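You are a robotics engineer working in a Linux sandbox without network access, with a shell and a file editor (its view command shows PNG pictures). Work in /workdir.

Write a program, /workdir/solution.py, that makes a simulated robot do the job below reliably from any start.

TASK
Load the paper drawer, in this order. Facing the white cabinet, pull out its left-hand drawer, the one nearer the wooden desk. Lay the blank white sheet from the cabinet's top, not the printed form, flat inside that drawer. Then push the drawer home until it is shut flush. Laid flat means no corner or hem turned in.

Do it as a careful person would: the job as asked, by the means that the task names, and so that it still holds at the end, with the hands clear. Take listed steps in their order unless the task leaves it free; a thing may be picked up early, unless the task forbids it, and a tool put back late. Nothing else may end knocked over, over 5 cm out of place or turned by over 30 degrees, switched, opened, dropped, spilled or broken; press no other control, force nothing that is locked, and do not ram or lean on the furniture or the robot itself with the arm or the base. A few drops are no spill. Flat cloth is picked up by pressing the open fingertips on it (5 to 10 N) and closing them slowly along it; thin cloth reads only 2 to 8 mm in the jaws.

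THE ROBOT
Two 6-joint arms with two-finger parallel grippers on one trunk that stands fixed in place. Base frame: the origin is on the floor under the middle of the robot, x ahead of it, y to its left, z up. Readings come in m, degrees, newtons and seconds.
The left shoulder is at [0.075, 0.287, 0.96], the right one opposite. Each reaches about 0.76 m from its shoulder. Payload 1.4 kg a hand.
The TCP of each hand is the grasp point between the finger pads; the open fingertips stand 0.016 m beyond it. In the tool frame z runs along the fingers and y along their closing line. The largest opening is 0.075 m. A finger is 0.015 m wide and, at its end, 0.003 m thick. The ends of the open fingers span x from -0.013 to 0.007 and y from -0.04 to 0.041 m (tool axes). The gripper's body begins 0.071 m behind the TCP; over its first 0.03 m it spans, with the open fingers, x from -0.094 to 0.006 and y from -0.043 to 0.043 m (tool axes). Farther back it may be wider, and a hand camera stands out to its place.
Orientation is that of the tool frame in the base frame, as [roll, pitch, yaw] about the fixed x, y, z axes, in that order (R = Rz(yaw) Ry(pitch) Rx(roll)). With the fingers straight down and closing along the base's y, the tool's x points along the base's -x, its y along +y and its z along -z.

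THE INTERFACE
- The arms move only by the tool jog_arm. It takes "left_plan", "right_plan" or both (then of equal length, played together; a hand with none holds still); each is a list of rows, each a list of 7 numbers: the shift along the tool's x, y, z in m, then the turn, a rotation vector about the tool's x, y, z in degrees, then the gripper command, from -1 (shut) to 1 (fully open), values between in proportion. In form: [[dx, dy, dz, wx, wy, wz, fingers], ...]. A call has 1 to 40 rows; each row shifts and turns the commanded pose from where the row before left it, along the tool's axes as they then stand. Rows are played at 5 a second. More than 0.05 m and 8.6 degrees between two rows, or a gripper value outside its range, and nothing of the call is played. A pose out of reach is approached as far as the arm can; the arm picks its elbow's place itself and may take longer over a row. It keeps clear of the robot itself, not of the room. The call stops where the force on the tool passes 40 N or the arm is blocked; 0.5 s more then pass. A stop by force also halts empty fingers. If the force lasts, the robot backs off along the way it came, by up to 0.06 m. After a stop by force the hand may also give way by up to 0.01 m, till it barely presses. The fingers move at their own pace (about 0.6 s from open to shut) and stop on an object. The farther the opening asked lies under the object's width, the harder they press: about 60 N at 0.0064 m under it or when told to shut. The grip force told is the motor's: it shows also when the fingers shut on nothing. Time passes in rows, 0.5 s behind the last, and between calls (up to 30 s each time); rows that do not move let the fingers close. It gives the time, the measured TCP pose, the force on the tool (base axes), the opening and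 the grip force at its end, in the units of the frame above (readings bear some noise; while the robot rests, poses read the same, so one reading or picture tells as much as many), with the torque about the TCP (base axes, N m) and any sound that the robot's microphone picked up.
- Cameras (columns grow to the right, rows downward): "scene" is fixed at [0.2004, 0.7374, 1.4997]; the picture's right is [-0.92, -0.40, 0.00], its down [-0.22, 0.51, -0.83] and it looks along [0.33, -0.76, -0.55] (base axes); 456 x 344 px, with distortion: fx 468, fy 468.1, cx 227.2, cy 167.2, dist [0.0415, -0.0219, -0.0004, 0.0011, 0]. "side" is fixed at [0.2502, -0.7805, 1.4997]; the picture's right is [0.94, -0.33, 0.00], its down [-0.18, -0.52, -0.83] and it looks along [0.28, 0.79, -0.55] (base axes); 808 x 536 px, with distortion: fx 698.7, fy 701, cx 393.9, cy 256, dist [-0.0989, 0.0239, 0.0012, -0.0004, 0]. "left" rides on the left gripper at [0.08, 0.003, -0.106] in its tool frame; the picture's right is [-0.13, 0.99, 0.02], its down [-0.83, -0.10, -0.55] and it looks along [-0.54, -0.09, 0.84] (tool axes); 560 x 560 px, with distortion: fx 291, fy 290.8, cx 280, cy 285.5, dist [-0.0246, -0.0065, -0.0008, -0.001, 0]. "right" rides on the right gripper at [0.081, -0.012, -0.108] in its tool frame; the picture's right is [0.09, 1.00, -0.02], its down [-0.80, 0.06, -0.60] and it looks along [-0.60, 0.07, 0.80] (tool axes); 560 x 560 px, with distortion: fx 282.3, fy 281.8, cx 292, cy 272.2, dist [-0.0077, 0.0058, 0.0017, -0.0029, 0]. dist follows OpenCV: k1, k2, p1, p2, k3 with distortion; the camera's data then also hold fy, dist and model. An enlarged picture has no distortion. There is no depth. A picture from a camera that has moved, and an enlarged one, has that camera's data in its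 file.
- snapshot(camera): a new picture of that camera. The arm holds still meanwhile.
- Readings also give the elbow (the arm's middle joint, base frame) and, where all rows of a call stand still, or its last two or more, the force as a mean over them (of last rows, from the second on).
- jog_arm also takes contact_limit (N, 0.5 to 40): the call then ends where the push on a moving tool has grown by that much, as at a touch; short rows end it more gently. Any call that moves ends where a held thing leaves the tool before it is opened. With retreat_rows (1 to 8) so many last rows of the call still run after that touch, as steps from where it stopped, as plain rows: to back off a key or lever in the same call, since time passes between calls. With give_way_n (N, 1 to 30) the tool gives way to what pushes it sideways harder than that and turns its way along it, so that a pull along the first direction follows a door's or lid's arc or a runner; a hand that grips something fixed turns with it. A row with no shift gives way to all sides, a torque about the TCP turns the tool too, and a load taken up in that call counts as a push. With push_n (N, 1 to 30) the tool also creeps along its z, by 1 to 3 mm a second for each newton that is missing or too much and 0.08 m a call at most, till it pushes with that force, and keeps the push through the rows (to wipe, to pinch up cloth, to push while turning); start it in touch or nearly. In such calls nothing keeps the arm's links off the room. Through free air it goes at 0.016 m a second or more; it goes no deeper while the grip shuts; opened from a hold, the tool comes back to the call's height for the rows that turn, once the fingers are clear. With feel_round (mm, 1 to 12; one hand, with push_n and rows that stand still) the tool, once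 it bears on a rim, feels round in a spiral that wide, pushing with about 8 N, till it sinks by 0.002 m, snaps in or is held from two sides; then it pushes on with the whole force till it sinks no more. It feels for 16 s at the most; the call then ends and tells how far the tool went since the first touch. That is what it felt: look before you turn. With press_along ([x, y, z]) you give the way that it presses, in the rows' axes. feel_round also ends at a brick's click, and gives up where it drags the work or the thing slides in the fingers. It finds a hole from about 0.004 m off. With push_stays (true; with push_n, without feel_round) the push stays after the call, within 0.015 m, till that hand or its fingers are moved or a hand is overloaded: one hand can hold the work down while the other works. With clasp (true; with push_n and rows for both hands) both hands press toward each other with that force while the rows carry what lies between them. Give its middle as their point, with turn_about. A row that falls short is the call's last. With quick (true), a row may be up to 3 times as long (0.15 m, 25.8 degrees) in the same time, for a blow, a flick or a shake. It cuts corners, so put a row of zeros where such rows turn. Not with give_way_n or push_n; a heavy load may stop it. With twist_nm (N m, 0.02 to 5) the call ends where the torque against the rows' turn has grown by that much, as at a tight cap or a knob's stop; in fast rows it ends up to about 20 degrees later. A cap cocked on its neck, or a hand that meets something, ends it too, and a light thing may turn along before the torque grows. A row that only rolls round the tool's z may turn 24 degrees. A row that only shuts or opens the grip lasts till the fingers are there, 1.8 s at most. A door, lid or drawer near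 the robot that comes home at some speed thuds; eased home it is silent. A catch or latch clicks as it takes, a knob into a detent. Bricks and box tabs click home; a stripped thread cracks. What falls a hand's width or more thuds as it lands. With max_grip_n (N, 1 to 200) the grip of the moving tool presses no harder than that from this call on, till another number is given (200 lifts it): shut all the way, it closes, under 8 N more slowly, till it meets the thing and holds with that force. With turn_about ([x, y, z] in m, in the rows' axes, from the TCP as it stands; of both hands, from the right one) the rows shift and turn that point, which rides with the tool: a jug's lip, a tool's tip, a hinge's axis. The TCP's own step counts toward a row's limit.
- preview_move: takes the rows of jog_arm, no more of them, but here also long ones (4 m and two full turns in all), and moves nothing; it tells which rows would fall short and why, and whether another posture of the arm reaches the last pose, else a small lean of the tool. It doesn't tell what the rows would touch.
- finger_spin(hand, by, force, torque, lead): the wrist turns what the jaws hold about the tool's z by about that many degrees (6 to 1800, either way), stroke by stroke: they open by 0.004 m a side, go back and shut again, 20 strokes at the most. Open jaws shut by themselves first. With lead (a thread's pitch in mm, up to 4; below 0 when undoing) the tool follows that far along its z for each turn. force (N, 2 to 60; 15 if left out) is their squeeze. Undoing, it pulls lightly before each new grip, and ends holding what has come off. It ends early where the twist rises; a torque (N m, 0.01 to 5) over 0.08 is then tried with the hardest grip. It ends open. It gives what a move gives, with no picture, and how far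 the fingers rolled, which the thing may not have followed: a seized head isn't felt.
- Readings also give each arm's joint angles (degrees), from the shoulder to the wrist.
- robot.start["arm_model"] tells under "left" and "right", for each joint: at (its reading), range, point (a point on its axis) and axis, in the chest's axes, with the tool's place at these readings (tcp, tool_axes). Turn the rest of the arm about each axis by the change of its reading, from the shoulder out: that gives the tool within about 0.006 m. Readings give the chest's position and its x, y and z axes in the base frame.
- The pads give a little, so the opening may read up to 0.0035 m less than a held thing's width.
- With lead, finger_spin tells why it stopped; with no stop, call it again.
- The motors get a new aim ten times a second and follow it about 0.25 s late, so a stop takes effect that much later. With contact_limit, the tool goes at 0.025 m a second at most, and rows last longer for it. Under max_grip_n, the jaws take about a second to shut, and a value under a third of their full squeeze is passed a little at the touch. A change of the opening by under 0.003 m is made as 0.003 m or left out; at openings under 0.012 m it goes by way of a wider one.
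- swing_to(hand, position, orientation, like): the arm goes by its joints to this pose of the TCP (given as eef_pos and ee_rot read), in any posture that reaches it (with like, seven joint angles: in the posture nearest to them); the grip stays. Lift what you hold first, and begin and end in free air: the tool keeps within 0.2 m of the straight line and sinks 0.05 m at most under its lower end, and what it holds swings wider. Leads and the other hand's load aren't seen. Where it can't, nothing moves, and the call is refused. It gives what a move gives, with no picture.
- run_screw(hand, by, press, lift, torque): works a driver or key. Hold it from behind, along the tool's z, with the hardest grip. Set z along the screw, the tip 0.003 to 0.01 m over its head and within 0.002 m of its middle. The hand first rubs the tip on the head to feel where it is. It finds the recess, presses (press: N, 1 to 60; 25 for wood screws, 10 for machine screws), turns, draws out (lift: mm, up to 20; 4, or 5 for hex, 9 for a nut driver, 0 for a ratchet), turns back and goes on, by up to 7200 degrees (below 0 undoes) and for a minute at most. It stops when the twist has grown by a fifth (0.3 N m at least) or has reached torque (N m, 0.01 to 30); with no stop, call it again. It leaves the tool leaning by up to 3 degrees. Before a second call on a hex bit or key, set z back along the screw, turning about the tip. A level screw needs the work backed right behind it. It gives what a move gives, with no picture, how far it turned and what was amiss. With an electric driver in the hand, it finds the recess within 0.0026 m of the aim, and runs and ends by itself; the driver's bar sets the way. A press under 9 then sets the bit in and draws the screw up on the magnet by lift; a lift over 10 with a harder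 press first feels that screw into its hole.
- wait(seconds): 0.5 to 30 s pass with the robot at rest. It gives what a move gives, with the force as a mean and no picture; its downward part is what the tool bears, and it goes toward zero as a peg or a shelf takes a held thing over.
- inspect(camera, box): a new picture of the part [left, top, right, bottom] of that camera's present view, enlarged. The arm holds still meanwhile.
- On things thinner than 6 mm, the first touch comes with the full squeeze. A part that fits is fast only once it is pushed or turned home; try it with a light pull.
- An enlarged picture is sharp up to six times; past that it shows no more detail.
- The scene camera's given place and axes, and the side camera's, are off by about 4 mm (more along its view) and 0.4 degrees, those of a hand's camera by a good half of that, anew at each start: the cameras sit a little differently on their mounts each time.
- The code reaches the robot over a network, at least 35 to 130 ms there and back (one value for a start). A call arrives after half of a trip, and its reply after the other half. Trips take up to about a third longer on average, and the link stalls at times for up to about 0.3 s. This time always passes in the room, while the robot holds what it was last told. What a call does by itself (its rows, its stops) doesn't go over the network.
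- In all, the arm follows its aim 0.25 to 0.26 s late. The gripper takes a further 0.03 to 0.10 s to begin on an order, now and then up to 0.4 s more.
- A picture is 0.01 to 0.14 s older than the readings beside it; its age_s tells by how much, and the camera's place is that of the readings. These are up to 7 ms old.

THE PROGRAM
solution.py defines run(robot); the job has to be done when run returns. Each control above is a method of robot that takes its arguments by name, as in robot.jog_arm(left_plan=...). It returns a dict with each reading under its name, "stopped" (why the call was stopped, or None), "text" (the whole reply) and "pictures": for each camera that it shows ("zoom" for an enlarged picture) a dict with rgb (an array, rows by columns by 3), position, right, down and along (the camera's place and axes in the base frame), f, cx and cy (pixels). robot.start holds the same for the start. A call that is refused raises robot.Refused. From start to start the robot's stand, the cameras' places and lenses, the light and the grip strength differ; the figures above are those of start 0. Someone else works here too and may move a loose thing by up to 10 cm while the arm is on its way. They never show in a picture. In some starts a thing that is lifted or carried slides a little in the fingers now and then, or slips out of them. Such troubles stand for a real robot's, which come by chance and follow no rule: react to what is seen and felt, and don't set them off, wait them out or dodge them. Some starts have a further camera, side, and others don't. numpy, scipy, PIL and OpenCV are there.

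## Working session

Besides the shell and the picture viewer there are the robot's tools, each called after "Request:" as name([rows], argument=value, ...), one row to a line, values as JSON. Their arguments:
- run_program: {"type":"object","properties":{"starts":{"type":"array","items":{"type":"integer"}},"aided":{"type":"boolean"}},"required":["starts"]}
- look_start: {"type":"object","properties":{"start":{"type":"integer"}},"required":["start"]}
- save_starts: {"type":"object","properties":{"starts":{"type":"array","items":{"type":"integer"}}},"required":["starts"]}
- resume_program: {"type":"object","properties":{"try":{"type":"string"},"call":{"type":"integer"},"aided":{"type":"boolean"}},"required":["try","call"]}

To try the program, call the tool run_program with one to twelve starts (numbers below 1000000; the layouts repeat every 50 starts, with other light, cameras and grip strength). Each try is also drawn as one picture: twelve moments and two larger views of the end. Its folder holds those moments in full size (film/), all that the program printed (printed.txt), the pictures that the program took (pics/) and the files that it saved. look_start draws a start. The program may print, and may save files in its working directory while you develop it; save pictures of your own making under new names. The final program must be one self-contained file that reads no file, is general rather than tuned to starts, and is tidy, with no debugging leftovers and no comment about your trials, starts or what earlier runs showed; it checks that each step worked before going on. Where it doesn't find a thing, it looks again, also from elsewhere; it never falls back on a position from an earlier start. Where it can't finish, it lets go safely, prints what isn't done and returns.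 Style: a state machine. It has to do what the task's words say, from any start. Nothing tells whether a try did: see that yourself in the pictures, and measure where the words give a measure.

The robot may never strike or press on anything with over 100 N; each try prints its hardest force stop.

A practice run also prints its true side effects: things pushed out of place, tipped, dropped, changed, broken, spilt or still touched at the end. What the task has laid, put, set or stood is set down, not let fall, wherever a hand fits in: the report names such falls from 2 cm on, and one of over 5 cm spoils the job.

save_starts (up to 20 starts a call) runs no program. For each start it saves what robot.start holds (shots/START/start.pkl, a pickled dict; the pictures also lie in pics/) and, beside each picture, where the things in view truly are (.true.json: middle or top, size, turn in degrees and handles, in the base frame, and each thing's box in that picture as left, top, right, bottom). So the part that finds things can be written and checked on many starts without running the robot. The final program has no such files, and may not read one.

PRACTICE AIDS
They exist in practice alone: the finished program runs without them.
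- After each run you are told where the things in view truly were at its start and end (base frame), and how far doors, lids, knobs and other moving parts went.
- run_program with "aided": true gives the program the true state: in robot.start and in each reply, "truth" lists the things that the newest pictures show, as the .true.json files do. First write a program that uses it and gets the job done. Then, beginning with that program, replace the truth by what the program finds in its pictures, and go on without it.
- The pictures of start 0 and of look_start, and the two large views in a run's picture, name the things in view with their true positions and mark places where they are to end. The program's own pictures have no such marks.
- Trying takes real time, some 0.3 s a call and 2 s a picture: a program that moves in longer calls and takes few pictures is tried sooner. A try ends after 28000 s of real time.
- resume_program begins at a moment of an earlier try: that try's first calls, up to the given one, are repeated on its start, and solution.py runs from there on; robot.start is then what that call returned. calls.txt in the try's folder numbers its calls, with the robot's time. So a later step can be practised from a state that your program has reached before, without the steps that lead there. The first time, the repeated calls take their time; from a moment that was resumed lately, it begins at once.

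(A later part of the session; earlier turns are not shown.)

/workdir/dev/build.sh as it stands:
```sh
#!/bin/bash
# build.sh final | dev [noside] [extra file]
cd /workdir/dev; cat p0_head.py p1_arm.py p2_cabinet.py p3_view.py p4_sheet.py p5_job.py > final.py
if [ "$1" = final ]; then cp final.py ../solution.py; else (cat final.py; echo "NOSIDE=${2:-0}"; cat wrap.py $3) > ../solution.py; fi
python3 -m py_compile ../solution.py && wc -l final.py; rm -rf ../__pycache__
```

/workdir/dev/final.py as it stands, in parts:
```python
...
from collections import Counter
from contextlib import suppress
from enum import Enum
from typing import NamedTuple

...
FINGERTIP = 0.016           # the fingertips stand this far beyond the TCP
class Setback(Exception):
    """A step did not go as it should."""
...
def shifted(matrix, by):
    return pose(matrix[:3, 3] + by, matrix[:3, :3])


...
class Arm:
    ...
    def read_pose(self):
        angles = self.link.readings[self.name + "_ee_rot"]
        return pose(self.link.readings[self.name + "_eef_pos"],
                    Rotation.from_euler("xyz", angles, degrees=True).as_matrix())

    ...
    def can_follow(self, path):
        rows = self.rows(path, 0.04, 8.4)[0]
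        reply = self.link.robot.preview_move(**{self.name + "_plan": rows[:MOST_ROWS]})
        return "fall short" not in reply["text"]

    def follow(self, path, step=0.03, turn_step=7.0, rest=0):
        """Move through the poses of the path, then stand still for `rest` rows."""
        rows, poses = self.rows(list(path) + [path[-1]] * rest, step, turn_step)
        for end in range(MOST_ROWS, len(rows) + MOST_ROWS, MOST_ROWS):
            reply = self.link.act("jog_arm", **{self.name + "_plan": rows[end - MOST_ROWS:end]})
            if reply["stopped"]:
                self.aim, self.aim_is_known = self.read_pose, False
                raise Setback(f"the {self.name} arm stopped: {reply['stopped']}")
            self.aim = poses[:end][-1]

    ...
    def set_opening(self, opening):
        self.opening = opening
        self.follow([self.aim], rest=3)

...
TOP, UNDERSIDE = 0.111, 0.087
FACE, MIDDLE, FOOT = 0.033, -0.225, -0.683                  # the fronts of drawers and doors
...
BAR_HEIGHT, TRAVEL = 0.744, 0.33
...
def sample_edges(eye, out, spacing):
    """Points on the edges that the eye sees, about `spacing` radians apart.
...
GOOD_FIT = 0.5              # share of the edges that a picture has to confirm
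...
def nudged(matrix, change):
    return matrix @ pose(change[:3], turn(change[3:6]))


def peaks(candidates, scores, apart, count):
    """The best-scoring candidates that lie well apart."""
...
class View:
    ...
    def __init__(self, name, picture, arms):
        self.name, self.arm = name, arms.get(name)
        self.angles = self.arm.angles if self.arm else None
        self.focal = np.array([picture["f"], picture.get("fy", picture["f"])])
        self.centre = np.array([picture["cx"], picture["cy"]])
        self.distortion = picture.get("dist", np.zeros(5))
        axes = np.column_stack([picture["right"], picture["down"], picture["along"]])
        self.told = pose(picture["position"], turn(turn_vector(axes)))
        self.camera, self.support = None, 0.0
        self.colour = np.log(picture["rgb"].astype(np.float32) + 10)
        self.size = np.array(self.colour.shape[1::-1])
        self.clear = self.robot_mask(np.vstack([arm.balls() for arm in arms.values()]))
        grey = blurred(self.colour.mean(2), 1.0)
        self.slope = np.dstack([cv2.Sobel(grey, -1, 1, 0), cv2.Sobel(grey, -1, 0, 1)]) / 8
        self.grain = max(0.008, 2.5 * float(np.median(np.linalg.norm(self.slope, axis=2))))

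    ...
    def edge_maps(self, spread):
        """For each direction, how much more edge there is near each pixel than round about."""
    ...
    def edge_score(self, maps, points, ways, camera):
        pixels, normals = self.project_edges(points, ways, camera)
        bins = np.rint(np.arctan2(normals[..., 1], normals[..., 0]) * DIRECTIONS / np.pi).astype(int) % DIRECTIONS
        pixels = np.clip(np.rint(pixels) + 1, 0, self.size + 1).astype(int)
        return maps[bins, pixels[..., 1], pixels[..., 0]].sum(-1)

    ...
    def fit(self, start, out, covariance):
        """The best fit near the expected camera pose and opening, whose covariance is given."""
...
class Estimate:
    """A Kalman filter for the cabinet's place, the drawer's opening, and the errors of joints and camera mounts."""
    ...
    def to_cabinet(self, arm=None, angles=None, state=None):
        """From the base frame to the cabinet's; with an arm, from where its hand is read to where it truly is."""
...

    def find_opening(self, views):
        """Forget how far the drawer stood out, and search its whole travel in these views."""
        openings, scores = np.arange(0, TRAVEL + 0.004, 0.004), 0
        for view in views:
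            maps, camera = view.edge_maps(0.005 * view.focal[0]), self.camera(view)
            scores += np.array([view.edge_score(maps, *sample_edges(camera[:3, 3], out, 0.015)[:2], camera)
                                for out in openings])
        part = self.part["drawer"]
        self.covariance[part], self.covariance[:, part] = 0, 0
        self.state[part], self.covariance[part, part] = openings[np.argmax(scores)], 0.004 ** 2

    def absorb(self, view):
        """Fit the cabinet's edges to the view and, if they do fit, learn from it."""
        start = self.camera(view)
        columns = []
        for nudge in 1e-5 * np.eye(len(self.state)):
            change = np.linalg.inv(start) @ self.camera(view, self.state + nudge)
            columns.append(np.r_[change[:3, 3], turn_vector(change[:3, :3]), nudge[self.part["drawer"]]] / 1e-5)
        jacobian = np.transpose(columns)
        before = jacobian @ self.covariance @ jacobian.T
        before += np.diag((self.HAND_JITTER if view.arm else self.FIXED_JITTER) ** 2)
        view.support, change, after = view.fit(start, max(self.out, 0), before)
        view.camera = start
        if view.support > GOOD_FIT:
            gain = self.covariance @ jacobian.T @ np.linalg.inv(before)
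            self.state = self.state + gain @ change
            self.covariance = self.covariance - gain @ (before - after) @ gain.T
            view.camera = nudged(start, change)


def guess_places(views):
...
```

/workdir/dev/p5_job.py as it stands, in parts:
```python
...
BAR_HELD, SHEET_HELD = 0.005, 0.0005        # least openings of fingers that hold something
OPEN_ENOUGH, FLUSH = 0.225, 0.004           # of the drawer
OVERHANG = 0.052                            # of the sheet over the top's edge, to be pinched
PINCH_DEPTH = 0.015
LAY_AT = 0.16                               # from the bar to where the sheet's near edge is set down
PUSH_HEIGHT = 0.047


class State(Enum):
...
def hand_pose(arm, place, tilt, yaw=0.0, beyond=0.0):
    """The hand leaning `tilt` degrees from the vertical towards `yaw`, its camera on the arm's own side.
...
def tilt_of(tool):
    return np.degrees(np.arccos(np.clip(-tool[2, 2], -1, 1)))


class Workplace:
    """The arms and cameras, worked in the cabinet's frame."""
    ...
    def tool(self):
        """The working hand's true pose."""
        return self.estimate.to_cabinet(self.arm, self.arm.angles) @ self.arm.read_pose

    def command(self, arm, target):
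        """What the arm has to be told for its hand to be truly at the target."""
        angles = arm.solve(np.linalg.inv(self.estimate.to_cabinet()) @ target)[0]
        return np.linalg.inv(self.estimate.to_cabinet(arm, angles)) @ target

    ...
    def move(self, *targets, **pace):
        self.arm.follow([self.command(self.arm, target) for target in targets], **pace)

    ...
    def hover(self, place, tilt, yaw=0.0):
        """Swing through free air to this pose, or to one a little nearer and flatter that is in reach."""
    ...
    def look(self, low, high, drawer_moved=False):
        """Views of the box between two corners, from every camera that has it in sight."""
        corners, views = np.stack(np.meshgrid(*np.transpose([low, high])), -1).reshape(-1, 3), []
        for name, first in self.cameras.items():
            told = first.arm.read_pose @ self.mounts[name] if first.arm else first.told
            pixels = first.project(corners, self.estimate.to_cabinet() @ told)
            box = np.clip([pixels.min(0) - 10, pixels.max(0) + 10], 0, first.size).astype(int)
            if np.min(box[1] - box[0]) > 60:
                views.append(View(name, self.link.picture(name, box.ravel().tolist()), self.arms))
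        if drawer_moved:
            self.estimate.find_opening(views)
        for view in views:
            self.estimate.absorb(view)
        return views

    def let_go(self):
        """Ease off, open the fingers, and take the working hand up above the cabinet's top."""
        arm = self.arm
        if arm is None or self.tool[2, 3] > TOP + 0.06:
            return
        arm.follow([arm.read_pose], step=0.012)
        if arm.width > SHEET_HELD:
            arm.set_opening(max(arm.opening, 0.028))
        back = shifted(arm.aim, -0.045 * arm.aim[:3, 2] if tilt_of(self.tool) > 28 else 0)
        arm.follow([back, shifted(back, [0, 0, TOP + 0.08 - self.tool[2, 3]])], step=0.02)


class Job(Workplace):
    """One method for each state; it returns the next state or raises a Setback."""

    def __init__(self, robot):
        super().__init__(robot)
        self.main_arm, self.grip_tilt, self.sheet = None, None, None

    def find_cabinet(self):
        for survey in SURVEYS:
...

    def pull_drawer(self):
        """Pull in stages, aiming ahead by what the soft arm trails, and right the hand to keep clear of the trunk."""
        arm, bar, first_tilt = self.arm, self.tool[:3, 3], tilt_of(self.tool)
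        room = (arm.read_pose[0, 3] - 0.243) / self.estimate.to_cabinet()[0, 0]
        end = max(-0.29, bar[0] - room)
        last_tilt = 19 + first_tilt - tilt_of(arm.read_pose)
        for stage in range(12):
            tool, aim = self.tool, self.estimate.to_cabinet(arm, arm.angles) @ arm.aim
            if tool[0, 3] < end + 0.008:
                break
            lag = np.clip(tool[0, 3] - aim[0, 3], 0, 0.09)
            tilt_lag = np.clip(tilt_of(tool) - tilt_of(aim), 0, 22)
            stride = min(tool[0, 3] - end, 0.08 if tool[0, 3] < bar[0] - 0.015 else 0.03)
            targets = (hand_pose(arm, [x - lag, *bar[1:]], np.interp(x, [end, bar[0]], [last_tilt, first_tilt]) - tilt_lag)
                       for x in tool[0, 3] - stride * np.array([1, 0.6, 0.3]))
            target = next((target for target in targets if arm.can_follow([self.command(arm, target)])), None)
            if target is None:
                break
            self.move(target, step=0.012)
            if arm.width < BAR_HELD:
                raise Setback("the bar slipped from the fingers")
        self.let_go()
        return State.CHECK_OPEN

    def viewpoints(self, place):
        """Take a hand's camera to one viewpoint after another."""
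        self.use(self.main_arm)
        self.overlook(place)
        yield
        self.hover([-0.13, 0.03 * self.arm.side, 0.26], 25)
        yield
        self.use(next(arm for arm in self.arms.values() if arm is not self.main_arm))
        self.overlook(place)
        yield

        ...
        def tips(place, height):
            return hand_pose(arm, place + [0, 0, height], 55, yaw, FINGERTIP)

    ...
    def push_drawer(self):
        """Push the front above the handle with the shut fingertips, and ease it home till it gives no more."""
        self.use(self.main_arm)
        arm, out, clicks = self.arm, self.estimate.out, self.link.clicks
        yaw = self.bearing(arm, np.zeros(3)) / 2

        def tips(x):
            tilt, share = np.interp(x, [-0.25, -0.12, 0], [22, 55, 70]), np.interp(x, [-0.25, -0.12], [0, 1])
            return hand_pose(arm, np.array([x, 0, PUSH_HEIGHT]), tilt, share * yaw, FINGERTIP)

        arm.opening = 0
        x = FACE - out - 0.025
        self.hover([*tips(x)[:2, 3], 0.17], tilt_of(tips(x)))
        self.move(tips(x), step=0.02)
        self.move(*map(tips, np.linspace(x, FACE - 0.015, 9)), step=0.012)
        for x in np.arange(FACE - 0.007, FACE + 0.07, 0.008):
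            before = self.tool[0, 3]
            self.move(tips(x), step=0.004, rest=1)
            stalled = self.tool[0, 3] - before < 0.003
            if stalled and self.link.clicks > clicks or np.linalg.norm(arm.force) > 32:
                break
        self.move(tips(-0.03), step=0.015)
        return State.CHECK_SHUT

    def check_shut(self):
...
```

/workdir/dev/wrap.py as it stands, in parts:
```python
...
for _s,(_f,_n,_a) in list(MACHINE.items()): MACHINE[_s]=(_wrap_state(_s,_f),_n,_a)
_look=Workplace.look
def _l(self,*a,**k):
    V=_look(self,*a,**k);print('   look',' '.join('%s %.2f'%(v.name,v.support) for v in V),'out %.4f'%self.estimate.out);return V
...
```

```bash
cd /workdir/dev && for s in 8 16 6 38; do sed -n '/PUSH_DRAWER/,/CHECK_SHUT/p' ../runs/016_start$s/out.txt | cut -c1-170; done; for s in 8 6 42; do sed -n '/PULL_DRAWER/,/CHECK_OPEN/p' ../runs/016_start$s/out.txt | cut -c1-170; done
```

```text
PUSH_DRAWER
   137.5 l [-0.279  0.003  0.169] tilt 21 q [ 46.   6. 118.  30.  92. -81.] F [4. 1. 0.] 0.0  
   139.3 l [-0.278  0.002  0.065] tilt 22 q [ 46.  19. 130.   4.  92. -81.] F [ 1. -1.  2.] 0.0  
   144.9 l [-0.014  0.005  0.03 ] tilt 65 q [ 44.  66.  88. -44.  96. -85.] F [-13.   0.   4.] 0.0  
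   146.4 l [-0.004  0.005  0.03 ] tilt 65 q [ 44.  67.  84. -42.  95. -85.] F [-9. -0.  2.] 0.0  
   147.8 l [0.012 0.003 0.044] tilt 68 q [ 44.  68.  80. -41.  94. -85.] F [-6. -0.  2.] 0.0  ['heard: click']
   149.2 l [0.013 0.003 0.044] tilt 67 q [ 45.  68.  79. -39.  97. -85.] F [-28.  -1.  10.] 0.0  
   150.9 l [-0.047  0.002  0.043] tilt 65 q [ 44.  59. 100. -49.  94. -85.] F [ 5. -2. -4.] 0.0  
CHECK_SHUT
PUSH_DRAWER
   131.2 l [-0.283  0.003  0.168] tilt 22 q [ 43.   8. 115.  36.  91. -88.] F [ 4. -0.  2.] 0.0  
   133.0 l [-0.281  0.002  0.066] tilt 23 q [ 43.  20. 127.  11.  91. -88.] F [-1.  1.  4.] 0.0  
   139.6 l [-0.011  0.002  0.033] tilt 66 q [ 42.  68.  82. -35.  94. -91.] F [-15.   0.   4.] 0.0  
   140.8 l [-0.002  0.003  0.033] tilt 66 q [ 42.  69.  78. -33.  94. -91.] F [-11.  -0.   3.] 0.0  
   142.1 l [0.007 0.003 0.033] tilt 66 q [ 42.  71.  75. -31.  94. -91.] F [-9.  0.  3.] 0.0  
   143.3 l [0.019 0.002 0.041] tilt 67 q [ 42.  72.  70. -30.  94. -91.] F [-7. -0.  3.] 0.0  ['heard: click']
   144.5 l [0.02  0.002 0.04 ] tilt 66 q [ 42.  72.  68. -26.  96. -91.] F [-30.  -2.  11.] 0.0  
   146.3 l [-0.048  0.002  0.043] tilt 65 q [ 42.  60.  96. -41.  93. -91.] F [ 4. -0. -3.] 0.0  
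CHECK_SHUT
PUSH_DRAWER
   120.2 l [-0.281  0.     0.173] tilt 22 q [ 60.  26.  89.  52. 110. -28.] F [-0.  3. -0.] 0.0  
   122.0 l [-0.282 -0.001  0.065] tilt 22 q [ 60.  36. 101.  30. 110. -28.] F [-1.  2.  2.] 0.0  
   128.0 l [-0.008  0.006  0.044] tilt 68 q [ 38.  62.  95. -46. 116. -81.] F [-9.  4.  5.] 0.0  
   129.3 l [0.008 0.007 0.049] tilt 69 q [ 36.  63.  92. -45. 114. -81.] F [-6.  4.  4.] 0.0  ['heard: click']
   130.7 l [0.013 0.005 0.053] tilt 70 q [ 36.  63.  91. -45. 114. -82.] F [-10.   5.   5.] 0.0  
   132.0 l [0.013 0.005 0.052] tilt 69 q [ 36.  64.  89. -43. 116. -82.] F [-17.   7.   6.] 0.0  
   133.6 l [-0.045  0.006  0.045] tilt 65 q [ 40.  57. 103. -46. 117. -78.] F [ 5. -4. -6.] 0.0  
CHECK_SHUT
PUSH_DRAWER
   119.1 l [-0.285  0.     0.168] tilt 21 q [ 66.  17. 104.  52. 109. -24.] F [ 2. -4. -0.] 0.0  
   120.9 l [-0.285 -0.002  0.065] tilt 22 q [ 66.  28. 116.  29. 109. -24.] F [ 0. -0.  1.] 0.0  
   127.7 l [-0.008  0.005  0.042] tilt 67 q [ 40.  57. 113. -54. 113. -82.] F [-10.   4.   6.] 0.0  
   129.0 l [-0.     0.005  0.042] tilt 68 q [ 39.  57. 111. -53. 113. -82.] F [-8.  2.  3.] 0.0  
   130.4 l [0.017 0.006 0.048] tilt 69 q [ 37.  58. 108. -52. 112. -83.] F [-3.  1.  1.] 0.0  ['heard: click']
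   131.8 l [0.019 0.006 0.049] tilt 69 q [ 37.  58. 108. -52. 112. -83.] F [-10.   4.   5.] 0.0  
   133.4 l [-0.044  0.006  0.047] tilt 66 q [ 43.  52. 120. -54. 116. -79.] F [0. 1. 0.] 0.0  
CHECK_SHUT
PULL_DRAWER
   37.0 l [-0.012 -0.003  0.001] tilt 43 q [ 44.  69.  67.  -3.  93. -83.] F [18. -2. -9.] 0.0091  
   38.4 l [-0.044 -0.003 -0.   ] tilt 35 q [ 44.  64.  71.   5.  92. -83.] F [11. -1. -7.] 0.009  
   40.5 l [-0.123 -0.004 -0.001] tilt 29 q [ 45.  52.  94.   0.  91. -82.] F [ 6. -0.  0.] 0.009  
   42.7 l [-0.198 -0.006 -0.001] tilt 23 q [ 46.  42. 111.  -0.  90. -81.] F [ 8. -1. -1.] 0.009  
   44.9 l [-0.274 -0.007 -0.002] tilt 16 q [ 47.  34. 124.   2.  90. -80.] F [ 5.  2. -3.] 0.0091  
   46.0 l [-0.286 -0.007 -0.001] tilt 15 q [ 47.  33. 126.   2.  90. -80.] F [11.  0. -8.] 0.0091  
   47.2 l [-0.285 -0.007 -0.001] tilt 15 q [ 47.  33. 126.   1.  90. -80.] F [-4.  1. -0.] 0.0091  
   48.9 l [-0.287 -0.006 -0.002] tilt 15 q [ 47.  33. 126.   2.  90. -80.] F [-2.  1. -1.] 0.0282  
   51.7 l [-0.287 -0.007  0.185] tilt 14 q [ 47.  10. 108.  44.  90. -80.] F [-4.  1. -3.] 0.0282  
CHECK_OPEN
PULL_DRAWER
   34.8 l [-0.006 -0.008 -0.001] tilt 42 q [ 38.  72.  57.  12. 115. -57.] F [17. -7. -6.] 0.0093  
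   36.0 l [-0.039 -0.008 -0.001] tilt 37 q [ 39.  68.  63.  17. 113. -53.] F [ 8. -4. -1.] 0.0095  
   38.0 l [-0.117 -0.008 -0.   ] tilt 31 q [ 45.  58.  79.  17. 112. -46.] F [ 9. -4. -1.] 0.0093  
   40.0 l [-0.196 -0.008 -0.001] tilt 25 q [ 51.  51.  91.  20. 110. -38.] F [6. 0. 0.] 0.0093  
   42.0 l [-0.27  -0.008  0.   ] tilt 18 q [ 58.  47.  98.  23. 107. -30.] F [ 8. -3. -0.] 0.0093  
   43.1 l [-0.289 -0.008 -0.   ] tilt 17 q [ 59.  46.  99.  24. 106. -28.] F [ 6. -0. -0.] 0.0093  
   44.2 l [-0.285 -0.007  0.   ] tilt 18 q [ 59.  46.  99.  24. 106. -28.] F [ 1. -1.  0.] 0.0093  
   45.8 l [-0.286 -0.007  0.   ] tilt 17 q [ 59.  46.  99.  24. 106. -28.] F [ 1. -2. -0.] 0.0283  
   48.5 l [-0.286 -0.008  0.184] tilt 17 q [ 59.  30.  80.  60. 106. -28.] F [ 1. -1. -1.] 0.0283  
CHECK_OPEN
PULL_DRAWER
   33.8 l [-0.003 -0.004  0.001] tilt 42 q [ 45.  58.  84.   3. 117. -48.] F [ 17.  -9. -11.] 0.0097  
   35.0 l [-0.041 -0.003  0.001] tilt 37 q [ 47.  55.  88.   9. 116. -44.] F [ 8. -3. -4.] 0.0097  
   37.0 l [-0.117 -0.003  0.001] tilt 31 q [ 54.  48.  98.  13. 114. -35.] F [ 9. -9. -8.] 0.0095  
   39.0 l [-0.196 -0.002  0.   ] tilt 25 q [ 62.  44. 105.  18. 112. -25.] F [ 6.  1. -2.] 0.0095  
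   40.4 l [-0.24  -0.002  0.001] tilt 22 q [ 66.  41. 108.  21. 109. -20.] F [ 8. -4. -5.] 0.0095  
   41.5 l [-0.259 -0.002  0.001] tilt 20 q [ 68.  41. 108.  23. 108. -17.] F [ 7. -5. -5.] 0.0095  
   42.4 l [-0.264 -0.002  0.001] tilt 19 q [ 69.  40. 108.  24. 107. -17.] F [ 8. -4. -4.] 0.0095  
   43.3 l [-0.266 -0.002  0.001] tilt 19 q [ 69.  40. 108.  24. 107. -16.] F [ 7. -3. -4.] 0.0095  
   44.4 l [-0.262 -0.001  0.001] tilt 20 q [ 69.  40. 108.  23. 108. -17.] F [ 1. -1. -2.] 0.0095  
   46.0 l [-0.263 -0.     0.001] tilt 20 q [ 69.  40. 108.  24. 108. -17.] F [-0.  1. -0.] 0.0284  
   48.7 l [-0.262  0.     0.186] tilt 19 q [ 68.  23.  89.  61. 108. -17.] F [ 0.  2. -3.] 0.0284  
CHECK_OPEN
```

```bash
cd /workdir/dev && python3 - <<'EOF'
import re
def sub(f,a,b):
    s=open(f).read();assert s.count(a)==1,(f,a,s.count(a));open(f,'w').write(s.replace(a,b))
sub('p1_arm.py','from contextlib import suppress\n','from contextlib import suppress\nfrom copy import deepcopy\n')
sub('p1_arm.py','''raise Setback(f"the {self.name} arm stopped: {reply['stopped']}")''','''raise Setback(reply["stopped"])''')
s=open('p3_view.py').read()
a=s.index('    def find_opening(self, views):');b=s.index('    def absorb(self, view):')
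s=s[:a]+'''    def with_opening(self, out):
        """A copy that takes the drawer to have moved to about this opening."""
        twin, part = deepcopy(self), self.part["drawer"]
        twin.covariance[part], twin.covariance[:, part] = 0, 0
        twin.state[part], twin.covariance[part, part] = out, 0.004 ** 2
        return twin

'''+s[b:]
s=s.replace('''        """Fit the cabinet's edges to the view and, if they do fit, learn from it."""''','''        """Fit the cabinet's edges to the view and, if they do fit, learn from it.  Returns the share that fits."""''')
s=s.replace('''        view.support, change, after = view.fit(start, max(self.out, 0), before)
        view.camera = start
        if view.support > GOOD_FIT:''','''        support, change, after = view.fit(start, max(self.out, 0), before)
        view.camera = start
        if support > GOOD_FIT:''')
s=s.replace('''            view.camera = nudged(start, change)
''','''            view.camera = nudged(start, change)
        return support
''')
s=s.replace("self.camera, self.support = None, 0.0","self.camera = None")
s=s.replace('''        for view in views:
            estimate.absorb(view)
        return np.mean([view.support for view in views]), estimate
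''','''        return np.mean([estimate.absorb(view) for view in views]), estimate
''')
s+='''

def locate_drawer(views, estimate):
    """The estimate with the drawer's opening searched anew; in doubt, the opening that it had is preferred."""
    def merit(out):
        trial = estimate.with_opening(out)
        support = np.mean([trial.absorb(view) for view in views])
        return support + 0.04 * (abs(trial.out - estimate.out) < 0.008)

    openings, scores = np.arange(0, TRAVEL + 0.004, 0.004), 0
    for view in views:
        maps, camera = view.edge_maps(0.005 * view.focal[0]), estimate.camera(view)
        scores += np.array([view.edge_score(maps, *sample_edges(camera[:3, 3], out, 0.015)[:2], camera)
                            for out in openings])
    candidates = np.append(peaks(openings[:, None], scores, 0.01, 3), estimate.out)
    return estimate.with_opening(max(candidates, key=merit))
'''
open('p3_view.py','w').write(s)
f='p5_job.py'
sub(f,'self.estimate.find_opening(views)','self.estimate = locate_drawer(views, self.estimate)')
s=open(f).read()
a=s.index('    def pull_drawer(self):');b=s.index('    def viewpoints(self, place):')
s=s[:a]+'''    def pull_drawer(self):
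        """Pull in stages, aiming ahead by what the soft arm trails, and right the hand to keep clear of the trunk."""
        arm, bar, first_tilt = self.arm, self.tool[:3, 3], tilt_of(self.tool)
        room = (arm.read_pose[0, 3] - NEAREST) / self.estimate.to_cabinet()[0, 0]
        end = max(-WIDE_OPEN, bar[0] - room)
        last_tilt = 19 + first_tilt - tilt_of(arm.read_pose)

        def ahead_of(x):
            aim = self.estimate.to_cabinet(arm, arm.angles) @ arm.aim
            lag = np.clip(self.tool[0, 3] - aim[0, 3], 0, 0.09)
            tilt_lag = np.clip(tilt_of(self.tool) - tilt_of(aim), 0, 22)
            return hand_pose(arm, [x - lag, *bar[1:]], np.interp(x, [end, bar[0]], [last_tilt, first_tilt]) - tilt_lag)

        for _ in range(12):
            x = self.tool[0, 3]
            stride = min(x - end, 0.08 if x < bar[0] - 0.015 else 0.03)
            targets = (ahead_of(x - share * stride) for share in (1, 0.6, 0.3) if share * stride > 0.008)
            target = next((target for target in targets if arm.can_follow([self.command(arm, target)])), None)
            if target is None:
                break
            self.move(target, step=0.012)
            if arm.width < BAR_HELD:
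                raise Setback("the bar slipped from the fingers")
            if -x > OPEN_ENOUGH and self.tool[0, 3] > x - 0.006:
                break
        self.release()
        self.estimate = self.estimate.with_opening(-self.tool[0, 3])
        self.withdraw()
        return State.CHECK_OPEN

'''+s[b:]
a=s.index('    def let_go(self):');b=s.index('class Job(Workplace):')
s=s[:a]+'''    def release(self):
        """Take the strain out of the arm, and open the fingers if they hold something."""
        self.arm.follow([self.arm.read_pose], step=0.012)
        if self.arm.width > SHEET_HELD:
            self.arm.set_opening(max(self.arm.opening, 0.028))

    def withdraw(self):
        """Take the hand back along its fingers, and up above the cabinet's top."""
        back = shifted(self.arm.aim, -0.045 * self.arm.aim[:3, 2] if tilt_of(self.tool) > 28 else 0)
        self.arm.follow([back, shifted(back, [0, 0, TOP + 0.08 - self.tool[2, 3]])], step=0.02)

    def let_go(self):
        if self.arm and self.tool[2, 3] < TOP + 0.06:
            self.release()
            self.withdraw()


'''+s[b:]
a=s.index('        def tips(x):\n            tilt, share');b=s.index('        self.move(tips(-0.03), step=0.015)')
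s=s[:a]+'''        def tips(x):
            tilt, share = np.interp(x, [-0.24, -0.11, 0], [18, 55, 70]), np.interp(x, [-0.24, -0.11], [0, 1])
            return hand_pose(arm, np.array([x, 0, PUSH_HEIGHT]), tilt, share * yaw, FINGERTIP)

        arm.opening = 0
        x = FACE - out - 0.03
        self.hover([*tips(x)[:2, 3], 0.17], tilt_of(tips(x)))
        self.move(tips(x), step=0.02, rest=1)
        if self.tool[2, 3] > tips(x)[2, 3] + 0.015:
            raise Setback("the fingers did not get down before its front")
        self.move(*map(tips, np.linspace(x, FACE - 0.015, 9)), step=0.012)
        for x in np.arange(FACE - 0.01, FACE + 0.08, 0.005):
            before = self.tool[0, 3]
            self.move(tips(x), step=0.003, rest=1)
            stalled, push = self.tool[0, 3] - before < 0.002, np.linalg.norm(arm.force)
            if stalled and self.link.clicks > clicks or push > HARDEST_PUSH:
                break
'''+s[b:]
s=s.replace('''OPEN_ENOUGH, FLUSH = 0.225, 0.004           # of the drawer
''','''WIDE_OPEN, OPEN_ENOUGH = 0.29, 0.225        # of the drawer
FLUSH = 0.004
NEAREST = 0.243                             # that a hand can be drawn to the trunk, along the base's x
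''').replace('PUSH_HEIGHT = 0.047\n','PUSH_HEIGHT = 0.047\nHARDEST_PUSH = 32                           # newtons\n')
open(f,'w').write(s)
s=open('wrap.py').read()
s=s.replace('_look=Workplace.look\n','_abs=Estimate.absorb\ndef _a(self,v):\n    v.support=_abs(self,v);return v.support\nEstimate.absorb=_a\n_look=Workplace.look\n')
open('wrap.py','w').write(s)
EOF
./build.sh dev 0; awk 'length>120{print FILENAME": "FNR": "length}' final.py; python3 -m pyflakes final.py 2>&1 | head
```

```text
1020 final.py
python3.13: No module named pyflakes
```

Request:
run_program(starts=[35,4,5,10,11,12,15,18,58,59,82,56])

```text
start 35: the program ran to its end; ended at 182 s after 91 calls; force stops 0; side effects: none; picture: runs/017_start35/film.png
truly, at the start (base frame, m): left cabinet drawer middle [0.716, 0.004, 0.723], slid to 0.0 (shut 0.0, open 0.33); blank sheet middle [0.682, 0.006, 0.857], its own corners [[0.594, -0.153, 0.86], [0.803, -0.13, 0.856], [0.77, 0.166, 0.856], [0.562, 0.143, 0.86]], 100% lying open
truly, at the end (base frame, m): left cabinet drawer middle [0.716, 0.004, 0.723], slid to 0.0 (shut 0.0, open 0.33); blank sheet middle [0.768, 0.01, 0.686], its own corners [[0.675, -0.146, 0.689], [0.884, -0.13, 0.685], [0.862, 0.166, 0.685], [0.653, 0.151, 0.689]], 100% lying open
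truly, parts that move: left cabinet drawer slides from 0 (shut) to 330 (open) mm: 0 at the start, 0 to 254.2 on the way, 0 at the end; left cabinet door turns from 0 (shut) to 100 (open) degrees: 0 at the start, 0 to 0 on the way, 0 at the end

start 4: the program ran to its end; ended at 183 s after 85 calls; force stops 0; side effects: none; picture: runs/017_start4/film.png
truly, at the start (base frame, m): left cabinet drawer middle [0.743, -0.047, 0.726], slid to 0.0 (shut 0.0, open 0.33); blank sheet middle [0.71, -0.041, 0.859], its own corners [[0.6, -0.186, 0.862], [0.81, -0.192, 0.859], [0.819, 0.105, 0.859], [0.609, 0.111, 0.863]], 100% lying open
truly, at the end (base frame, m): left cabinet drawer middle [0.743, -0.047, 0.726], slid to 0.0 (shut 0.0, open 0.33); blank sheet middle [0.793, -0.048, 0.688], its own corners [[0.68, -0.19, 0.691], [0.889, -0.202, 0.688], [0.906, 0.095, 0.688], [0.696, 0.106, 0.692]], 100% lying open
truly, parts that move: left cabinet drawer slides from 0 (shut) to 330 (open) mm: 0 at the start, 0 to 272.3 on the way, 0 at the end; left cabinet door turns from 0 (shut) to 100 (open) degrees: 0 at the start, 0 to 0 on the way, 0 at the end

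start 5: the program ran to its end; ended at 190 s after 91 calls; force stops 0; side effects: none; picture: runs/017_start5/film.png
truly, at the start (base frame, m): left cabinet drawer middle [0.717, 0.045, 0.716], slid to 0.0 (shut 0.0, open 0.33); blank sheet middle [0.683, 0.045, 0.85], its own corners [[0.607, -0.12, 0.853], [0.813, -0.082, 0.849], [0.759, 0.21, 0.849], [0.553, 0.172, 0.853]], 100% lying open
truly, at the end (base frame, m): left cabinet drawer middle [0.717, 0.045, 0.716], slid to 0.0 (shut 0.0, open 0.33); blank sheet middle [0.761, 0.055, 0.679], its own corners [[0.68, -0.107, 0.682], [0.888, -0.076, 0.678], [0.843, 0.218, 0.678], [0.635, 0.186, 0.682]], 100% lying open
truly, parts that move: left cabinet drawer slides from 0 (shut) to 330 (open) mm: 0 at the start, 0 to 263.2 on the way, 0 at the end; left cabinet door turns from 0 (shut) to 100 (open) degrees: 0 at the start, 0 to 0 on the way, 0 at the end

start 10: the program ran to its end; ended at 188 s after 82 calls; force stops 0; side effects: none; picture: runs/017_start10/film.png
truly, at the start (base frame, m): left cabinet drawer middle [0.719, 0.047, 0.714], slid to 0.0 (shut 0.0, open 0.33); blank sheet middle [0.685, 0.049, 0.847], its own corners [[0.599, -0.112, 0.85], [0.807, -0.086, 0.847], [0.771, 0.209, 0.847], [0.563, 0.183, 0.851]], 100% lying open
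truly, at the end (base frame, m): left cabinet drawer middle [0.719, 0.047, 0.714], slid to 0.0001 (shut 0.0, open 0.33); blank sheet middle [0.764, 0.057, 0.676], its own corners [[0.675, -0.101, 0.679], [0.883, -0.08, 0.676], [0.854, 0.215, 0.676], [0.645, 0.194, 0.679]], 100% lying open
truly, parts that move: left cabinet drawer slides from 0 (shut) to 330 (open) mm: 0 at the start, 0 to 261.6 on the way, 0.1 at the end; left cabinet door turns from 0 (shut) to 100 (open) degrees: 0 at the start, 0 to 0 on the way, 0 at the end

start 11: the program ran to its end; ended at 182 s after 90 calls; force stops 0; side effects: none; picture: runs/017_start11/film.png
truly, at the start (base frame, m): left cabinet drawer middle [0.726, 0.02, 0.722], slid to 0.0 (shut 0.0, open 0.33); blank sheet middle [0.693, 0.021, 0.856], its own corners [[0.613, -0.143, 0.859], [0.82, -0.109, 0.856], [0.772, 0.184, 0.856], [0.565, 0.15, 0.859]], 100% lying open
truly, at the end (base frame, m): left cabinet drawer middle [0.726, 0.02, 0.722], slid to 0.0001 (shut 0.0, open 0.33); blank sheet middle [0.782, 0.028, 0.685], its own corners [[0.696, -0.132, 0.688], [0.904, -0.106, 0.685], [0.867, 0.189, 0.685], [0.659, 0.163, 0.688]], 100% lying open
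truly, parts that move: left cabinet drawer slides from 0 (shut) to 330 (open) mm: 0 at the start, 0 to 272.3 on the way, 0.1 at the end; left cabinet door turns from 0 (shut) to 100 (open) degrees: 0 at the start, 0 to 0 on the way, 0 at the end

start 12: the program ran to its end; ended at 187 s after 88 calls; force stops 0; side effects: none; picture: runs/017_start12/film.png
truly, at the start (base frame, m): left cabinet drawer middle [0.742, -0.016, 0.721], slid to 0.0 (shut 0.0, open 0.33); blank sheet middle [0.708, -0.015, 0.855], its own corners [[0.626, -0.177, 0.858], [0.833, -0.147, 0.854], [0.791, 0.147, 0.854], [0.583, 0.117, 0.858]], 100% lying open
truly, at the end (base frame, m): left cabinet drawer middle [0.742, -0.016, 0.721], slid to -0.0 (shut 0.0, open 0.33); blank sheet middle [0.788, -0.007, 0.684], its own corners [[0.702, -0.168, 0.687], [0.911, -0.141, 0.683], [0.874, 0.153, 0.683], [0.665, 0.127, 0.687]], 100% lying open
truly, parts that move: left cabinet drawer slides from 0 (shut) to 330 (open) mm: 0 at the start, 0 to 283.6 on the way, -0 at the end; left cabinet door turns from 0 (shut) to 100 (open) degrees: 0 at the start, 0 to 0 on the way, 0 at the end

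start 15: the program ran to its end; ended at 181 s after 86 calls; force stops 0; side effects: none; picture: runs/017_start15/film.png
truly, at the start (base frame, m): left cabinet drawer middle [0.743, -0.023, 0.726], slid to 0.0 (shut 0.0, open 0.33); blank sheet middle [0.71, -0.017, 0.859], its own corners [[0.605, -0.166, 0.862], [0.815, -0.165, 0.859], [0.814, 0.132, 0.859], [0.604, 0.131, 0.862]], 100% lying open
truly, at the end (base frame, m): left cabinet drawer middle [0.743, -0.023, 0.726], slid to 0.0 (shut 0.0, open 0.33); blank sheet middle [0.767, -0.009, 0.689], its own corners [[0.659, -0.154, 0.694], [0.868, -0.16, 0.688], [0.876, 0.137, 0.688], [0.667, 0.143, 0.694]], 100% lying open
truly, parts that move: left cabinet drawer slides from 0 (shut) to 330 (open) mm: 0 at the start, 0 to 270 on the way, 0 at the end; left cabinet door turns from 0 (shut) to 100 (open) degrees: 0 at the start, 0 to 0 on the way, 0 at the end

start 18: the program ran to its end; ended at 181 s after 91 calls; force stops 0; side effects: none; picture: runs/017_start18/film.png
truly, at the start (base frame, m): left cabinet drawer middle [0.719, 0.027, 0.72], slid to 0.0 (shut 0.0, open 0.33); blank sheet middle [0.685, 0.033, 0.854], its own corners [[0.58, -0.115, 0.857], [0.789, -0.116, 0.854], [0.791, 0.181, 0.854], [0.581, 0.182, 0.857]], 100% lying open
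truly, at the end (base frame, m): left cabinet drawer middle [0.719, 0.027, 0.72], slid to 0.0 (shut 0.0, open 0.33); blank sheet middle [0.764, 0.028, 0.683], its own corners [[0.653, -0.116, 0.686], [0.863, -0.125, 0.683], [0.876, 0.172, 0.683], [0.666, 0.181, 0.686]], 100% lying open
truly, parts that move: left cabinet drawer slides from 0 (shut) to 330 (open) mm: 0 at the start, 0 to 261.2 on the way, 0 at the end; left cabinet door turns from 0 (shut) to 100 (open) degrees: 0 at the start, 0 to 0 on the way, 0 at the end

start 58: the program ran to its end; ended at 190 s after 88 calls; force stops 0; side effects: none; picture: runs/017_start58/film.png
truly, at the start (base frame, m): left cabinet drawer middle [0.728, -0.238, 0.718], slid to 0.0 (shut 0.0, open 0.33); blank sheet middle [0.704, -0.213, 0.852], its own corners [[0.532, -0.272, 0.855], [0.702, -0.395, 0.852], [0.877, -0.155, 0.852], [0.707, -0.031, 0.855]], 100% lying open
truly, at the end (base frame, m): left cabinet drawer middle [0.728, -0.238, 0.718], slid to 0.0 (shut 0.0, open 0.33); blank sheet middle [0.772, -0.262, 0.682], its own corners [[0.599, -0.318, 0.688], [0.766, -0.444, 0.681], [0.945, -0.206, 0.681], [0.777, -0.081, 0.69]], 100% lying open
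truly, parts that move: left cabinet drawer slides from 0 (shut) to 330 (open) mm: 0 at the start, 0 to 280 on the way, 0 at the end; left cabinet door turns from 0 (shut) to 100 (open) degrees: 0 at the start, 0 to 0 on the way, 0 at the end

start 59: the program ran to its end; ended at 246 s after 116 calls; force stops 2, the hardest at 40 N; side effects: none; picture: runs/017_start59/film.png
truly, at the start (base frame, m): left cabinet drawer middle [0.761, -0.248, 0.73], slid to 0.0 (shut 0.0, open 0.33); blank sheet middle [0.738, -0.223, 0.864], its own corners [[0.564, -0.275, 0.867], [0.728, -0.405, 0.864], [0.913, -0.172, 0.864], [0.748, -0.042, 0.867]], 100% lying open
truly, at the end (base frame, m): left cabinet drawer middle [0.761, -0.248, 0.73], slid to -0.0 (shut 0.0, open 0.33); blank sheet middle [0.807, -0.282, 0.693], its own corners [[0.631, -0.328, 0.696], [0.792, -0.463, 0.693], [0.983, -0.236, 0.693], [0.822, -0.101, 0.696]], 100% lying open
truly, parts that move: left cabinet drawer slides from 0 (shut) to 330 (open) mm: 0 at the start, 0 to 287.3 on the way, -0 at the end; left cabinet door turns from 0 (shut) to 100 (open) degrees: 0 at the start, 0 to 0 on the way, 0 at the end

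start 82: the program ran to its end; ended at 194 s after 89 calls; force stops 1, the hardest at 40 N; side effects: none; picture: runs/017_start82/film.png
truly, at the start (base frame, m): left cabinet drawer middle [0.744, -0.255, 0.719], slid to 0.0 (shut 0.0, open 0.33); blank sheet middle [0.72, -0.231, 0.852], its own corners [[0.55, -0.293, 0.856], [0.722, -0.413, 0.852], [0.891, -0.169, 0.852], [0.719, -0.049, 0.856]], 100% lying open; right cabinet drawer middle [0.465, -0.608, 0.719], slid to 0.0 (shut 0.0, open 0.33)
truly, at the end (base frame, m): left cabinet drawer middle [0.744, -0.255, 0.719], slid to 0.0 (shut 0.0, open 0.33); blank sheet middle [0.789, -0.29, 0.681], its own corners [[0.616, -0.345, 0.685], [0.784, -0.471, 0.681], [0.962, -0.234, 0.681], [0.795, -0.108, 0.685]], 100% lying open
truly, parts that move: left cabinet drawer slides from 0 (shut) to 330 (open) mm: 0 at the start, 0 to 282.8 on the way, 0 at the end; right cabinet drawer slides from 0 (shut) to 330 (open) mm: 0 at the start, 0 to 0 on the way, 0 at the end; left cabinet door turns from 0 (shut) to 100 (open) degrees: 0 at the start, 0 to 0 on the way, 0 at the end

start 56: the program ran to its end; ended at 188 s after 87 calls; force stops 0; side effects: none; picture: runs/017_start56/film.png
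truly, at the start (base frame, m): left cabinet drawer middle [0.808, 0.039, 0.725], slid to 0.0 (shut 0.0, open 0.33); blank sheet middle [0.774, 0.04, 0.859], its own corners [[0.69, -0.121, 0.862], [0.898, -0.093, 0.858], [0.858, 0.201, 0.858], [0.651, 0.173, 0.862]], 100% lying open
truly, at the end (base frame, m): left cabinet drawer middle [0.808, 0.039, 0.725], slid to 0.0 (shut 0.0, open 0.33); blank sheet middle [0.856, 0.046, 0.688], its own corners [[0.767, -0.113, 0.691], [0.976, -0.092, 0.687], [0.946, 0.204, 0.687], [0.737, 0.183, 0.691]], 100% lying open
truly, parts that move: left cabinet drawer slides from 0 (shut) to 330 (open) mm: 0 at the start, 0 to 282.4 on the way, 0 at the end; left cabinet door turns from 0 (shut) to 100 (open) degrees: 0 at the start, 0 to 0 on the way, 0 at the end
```

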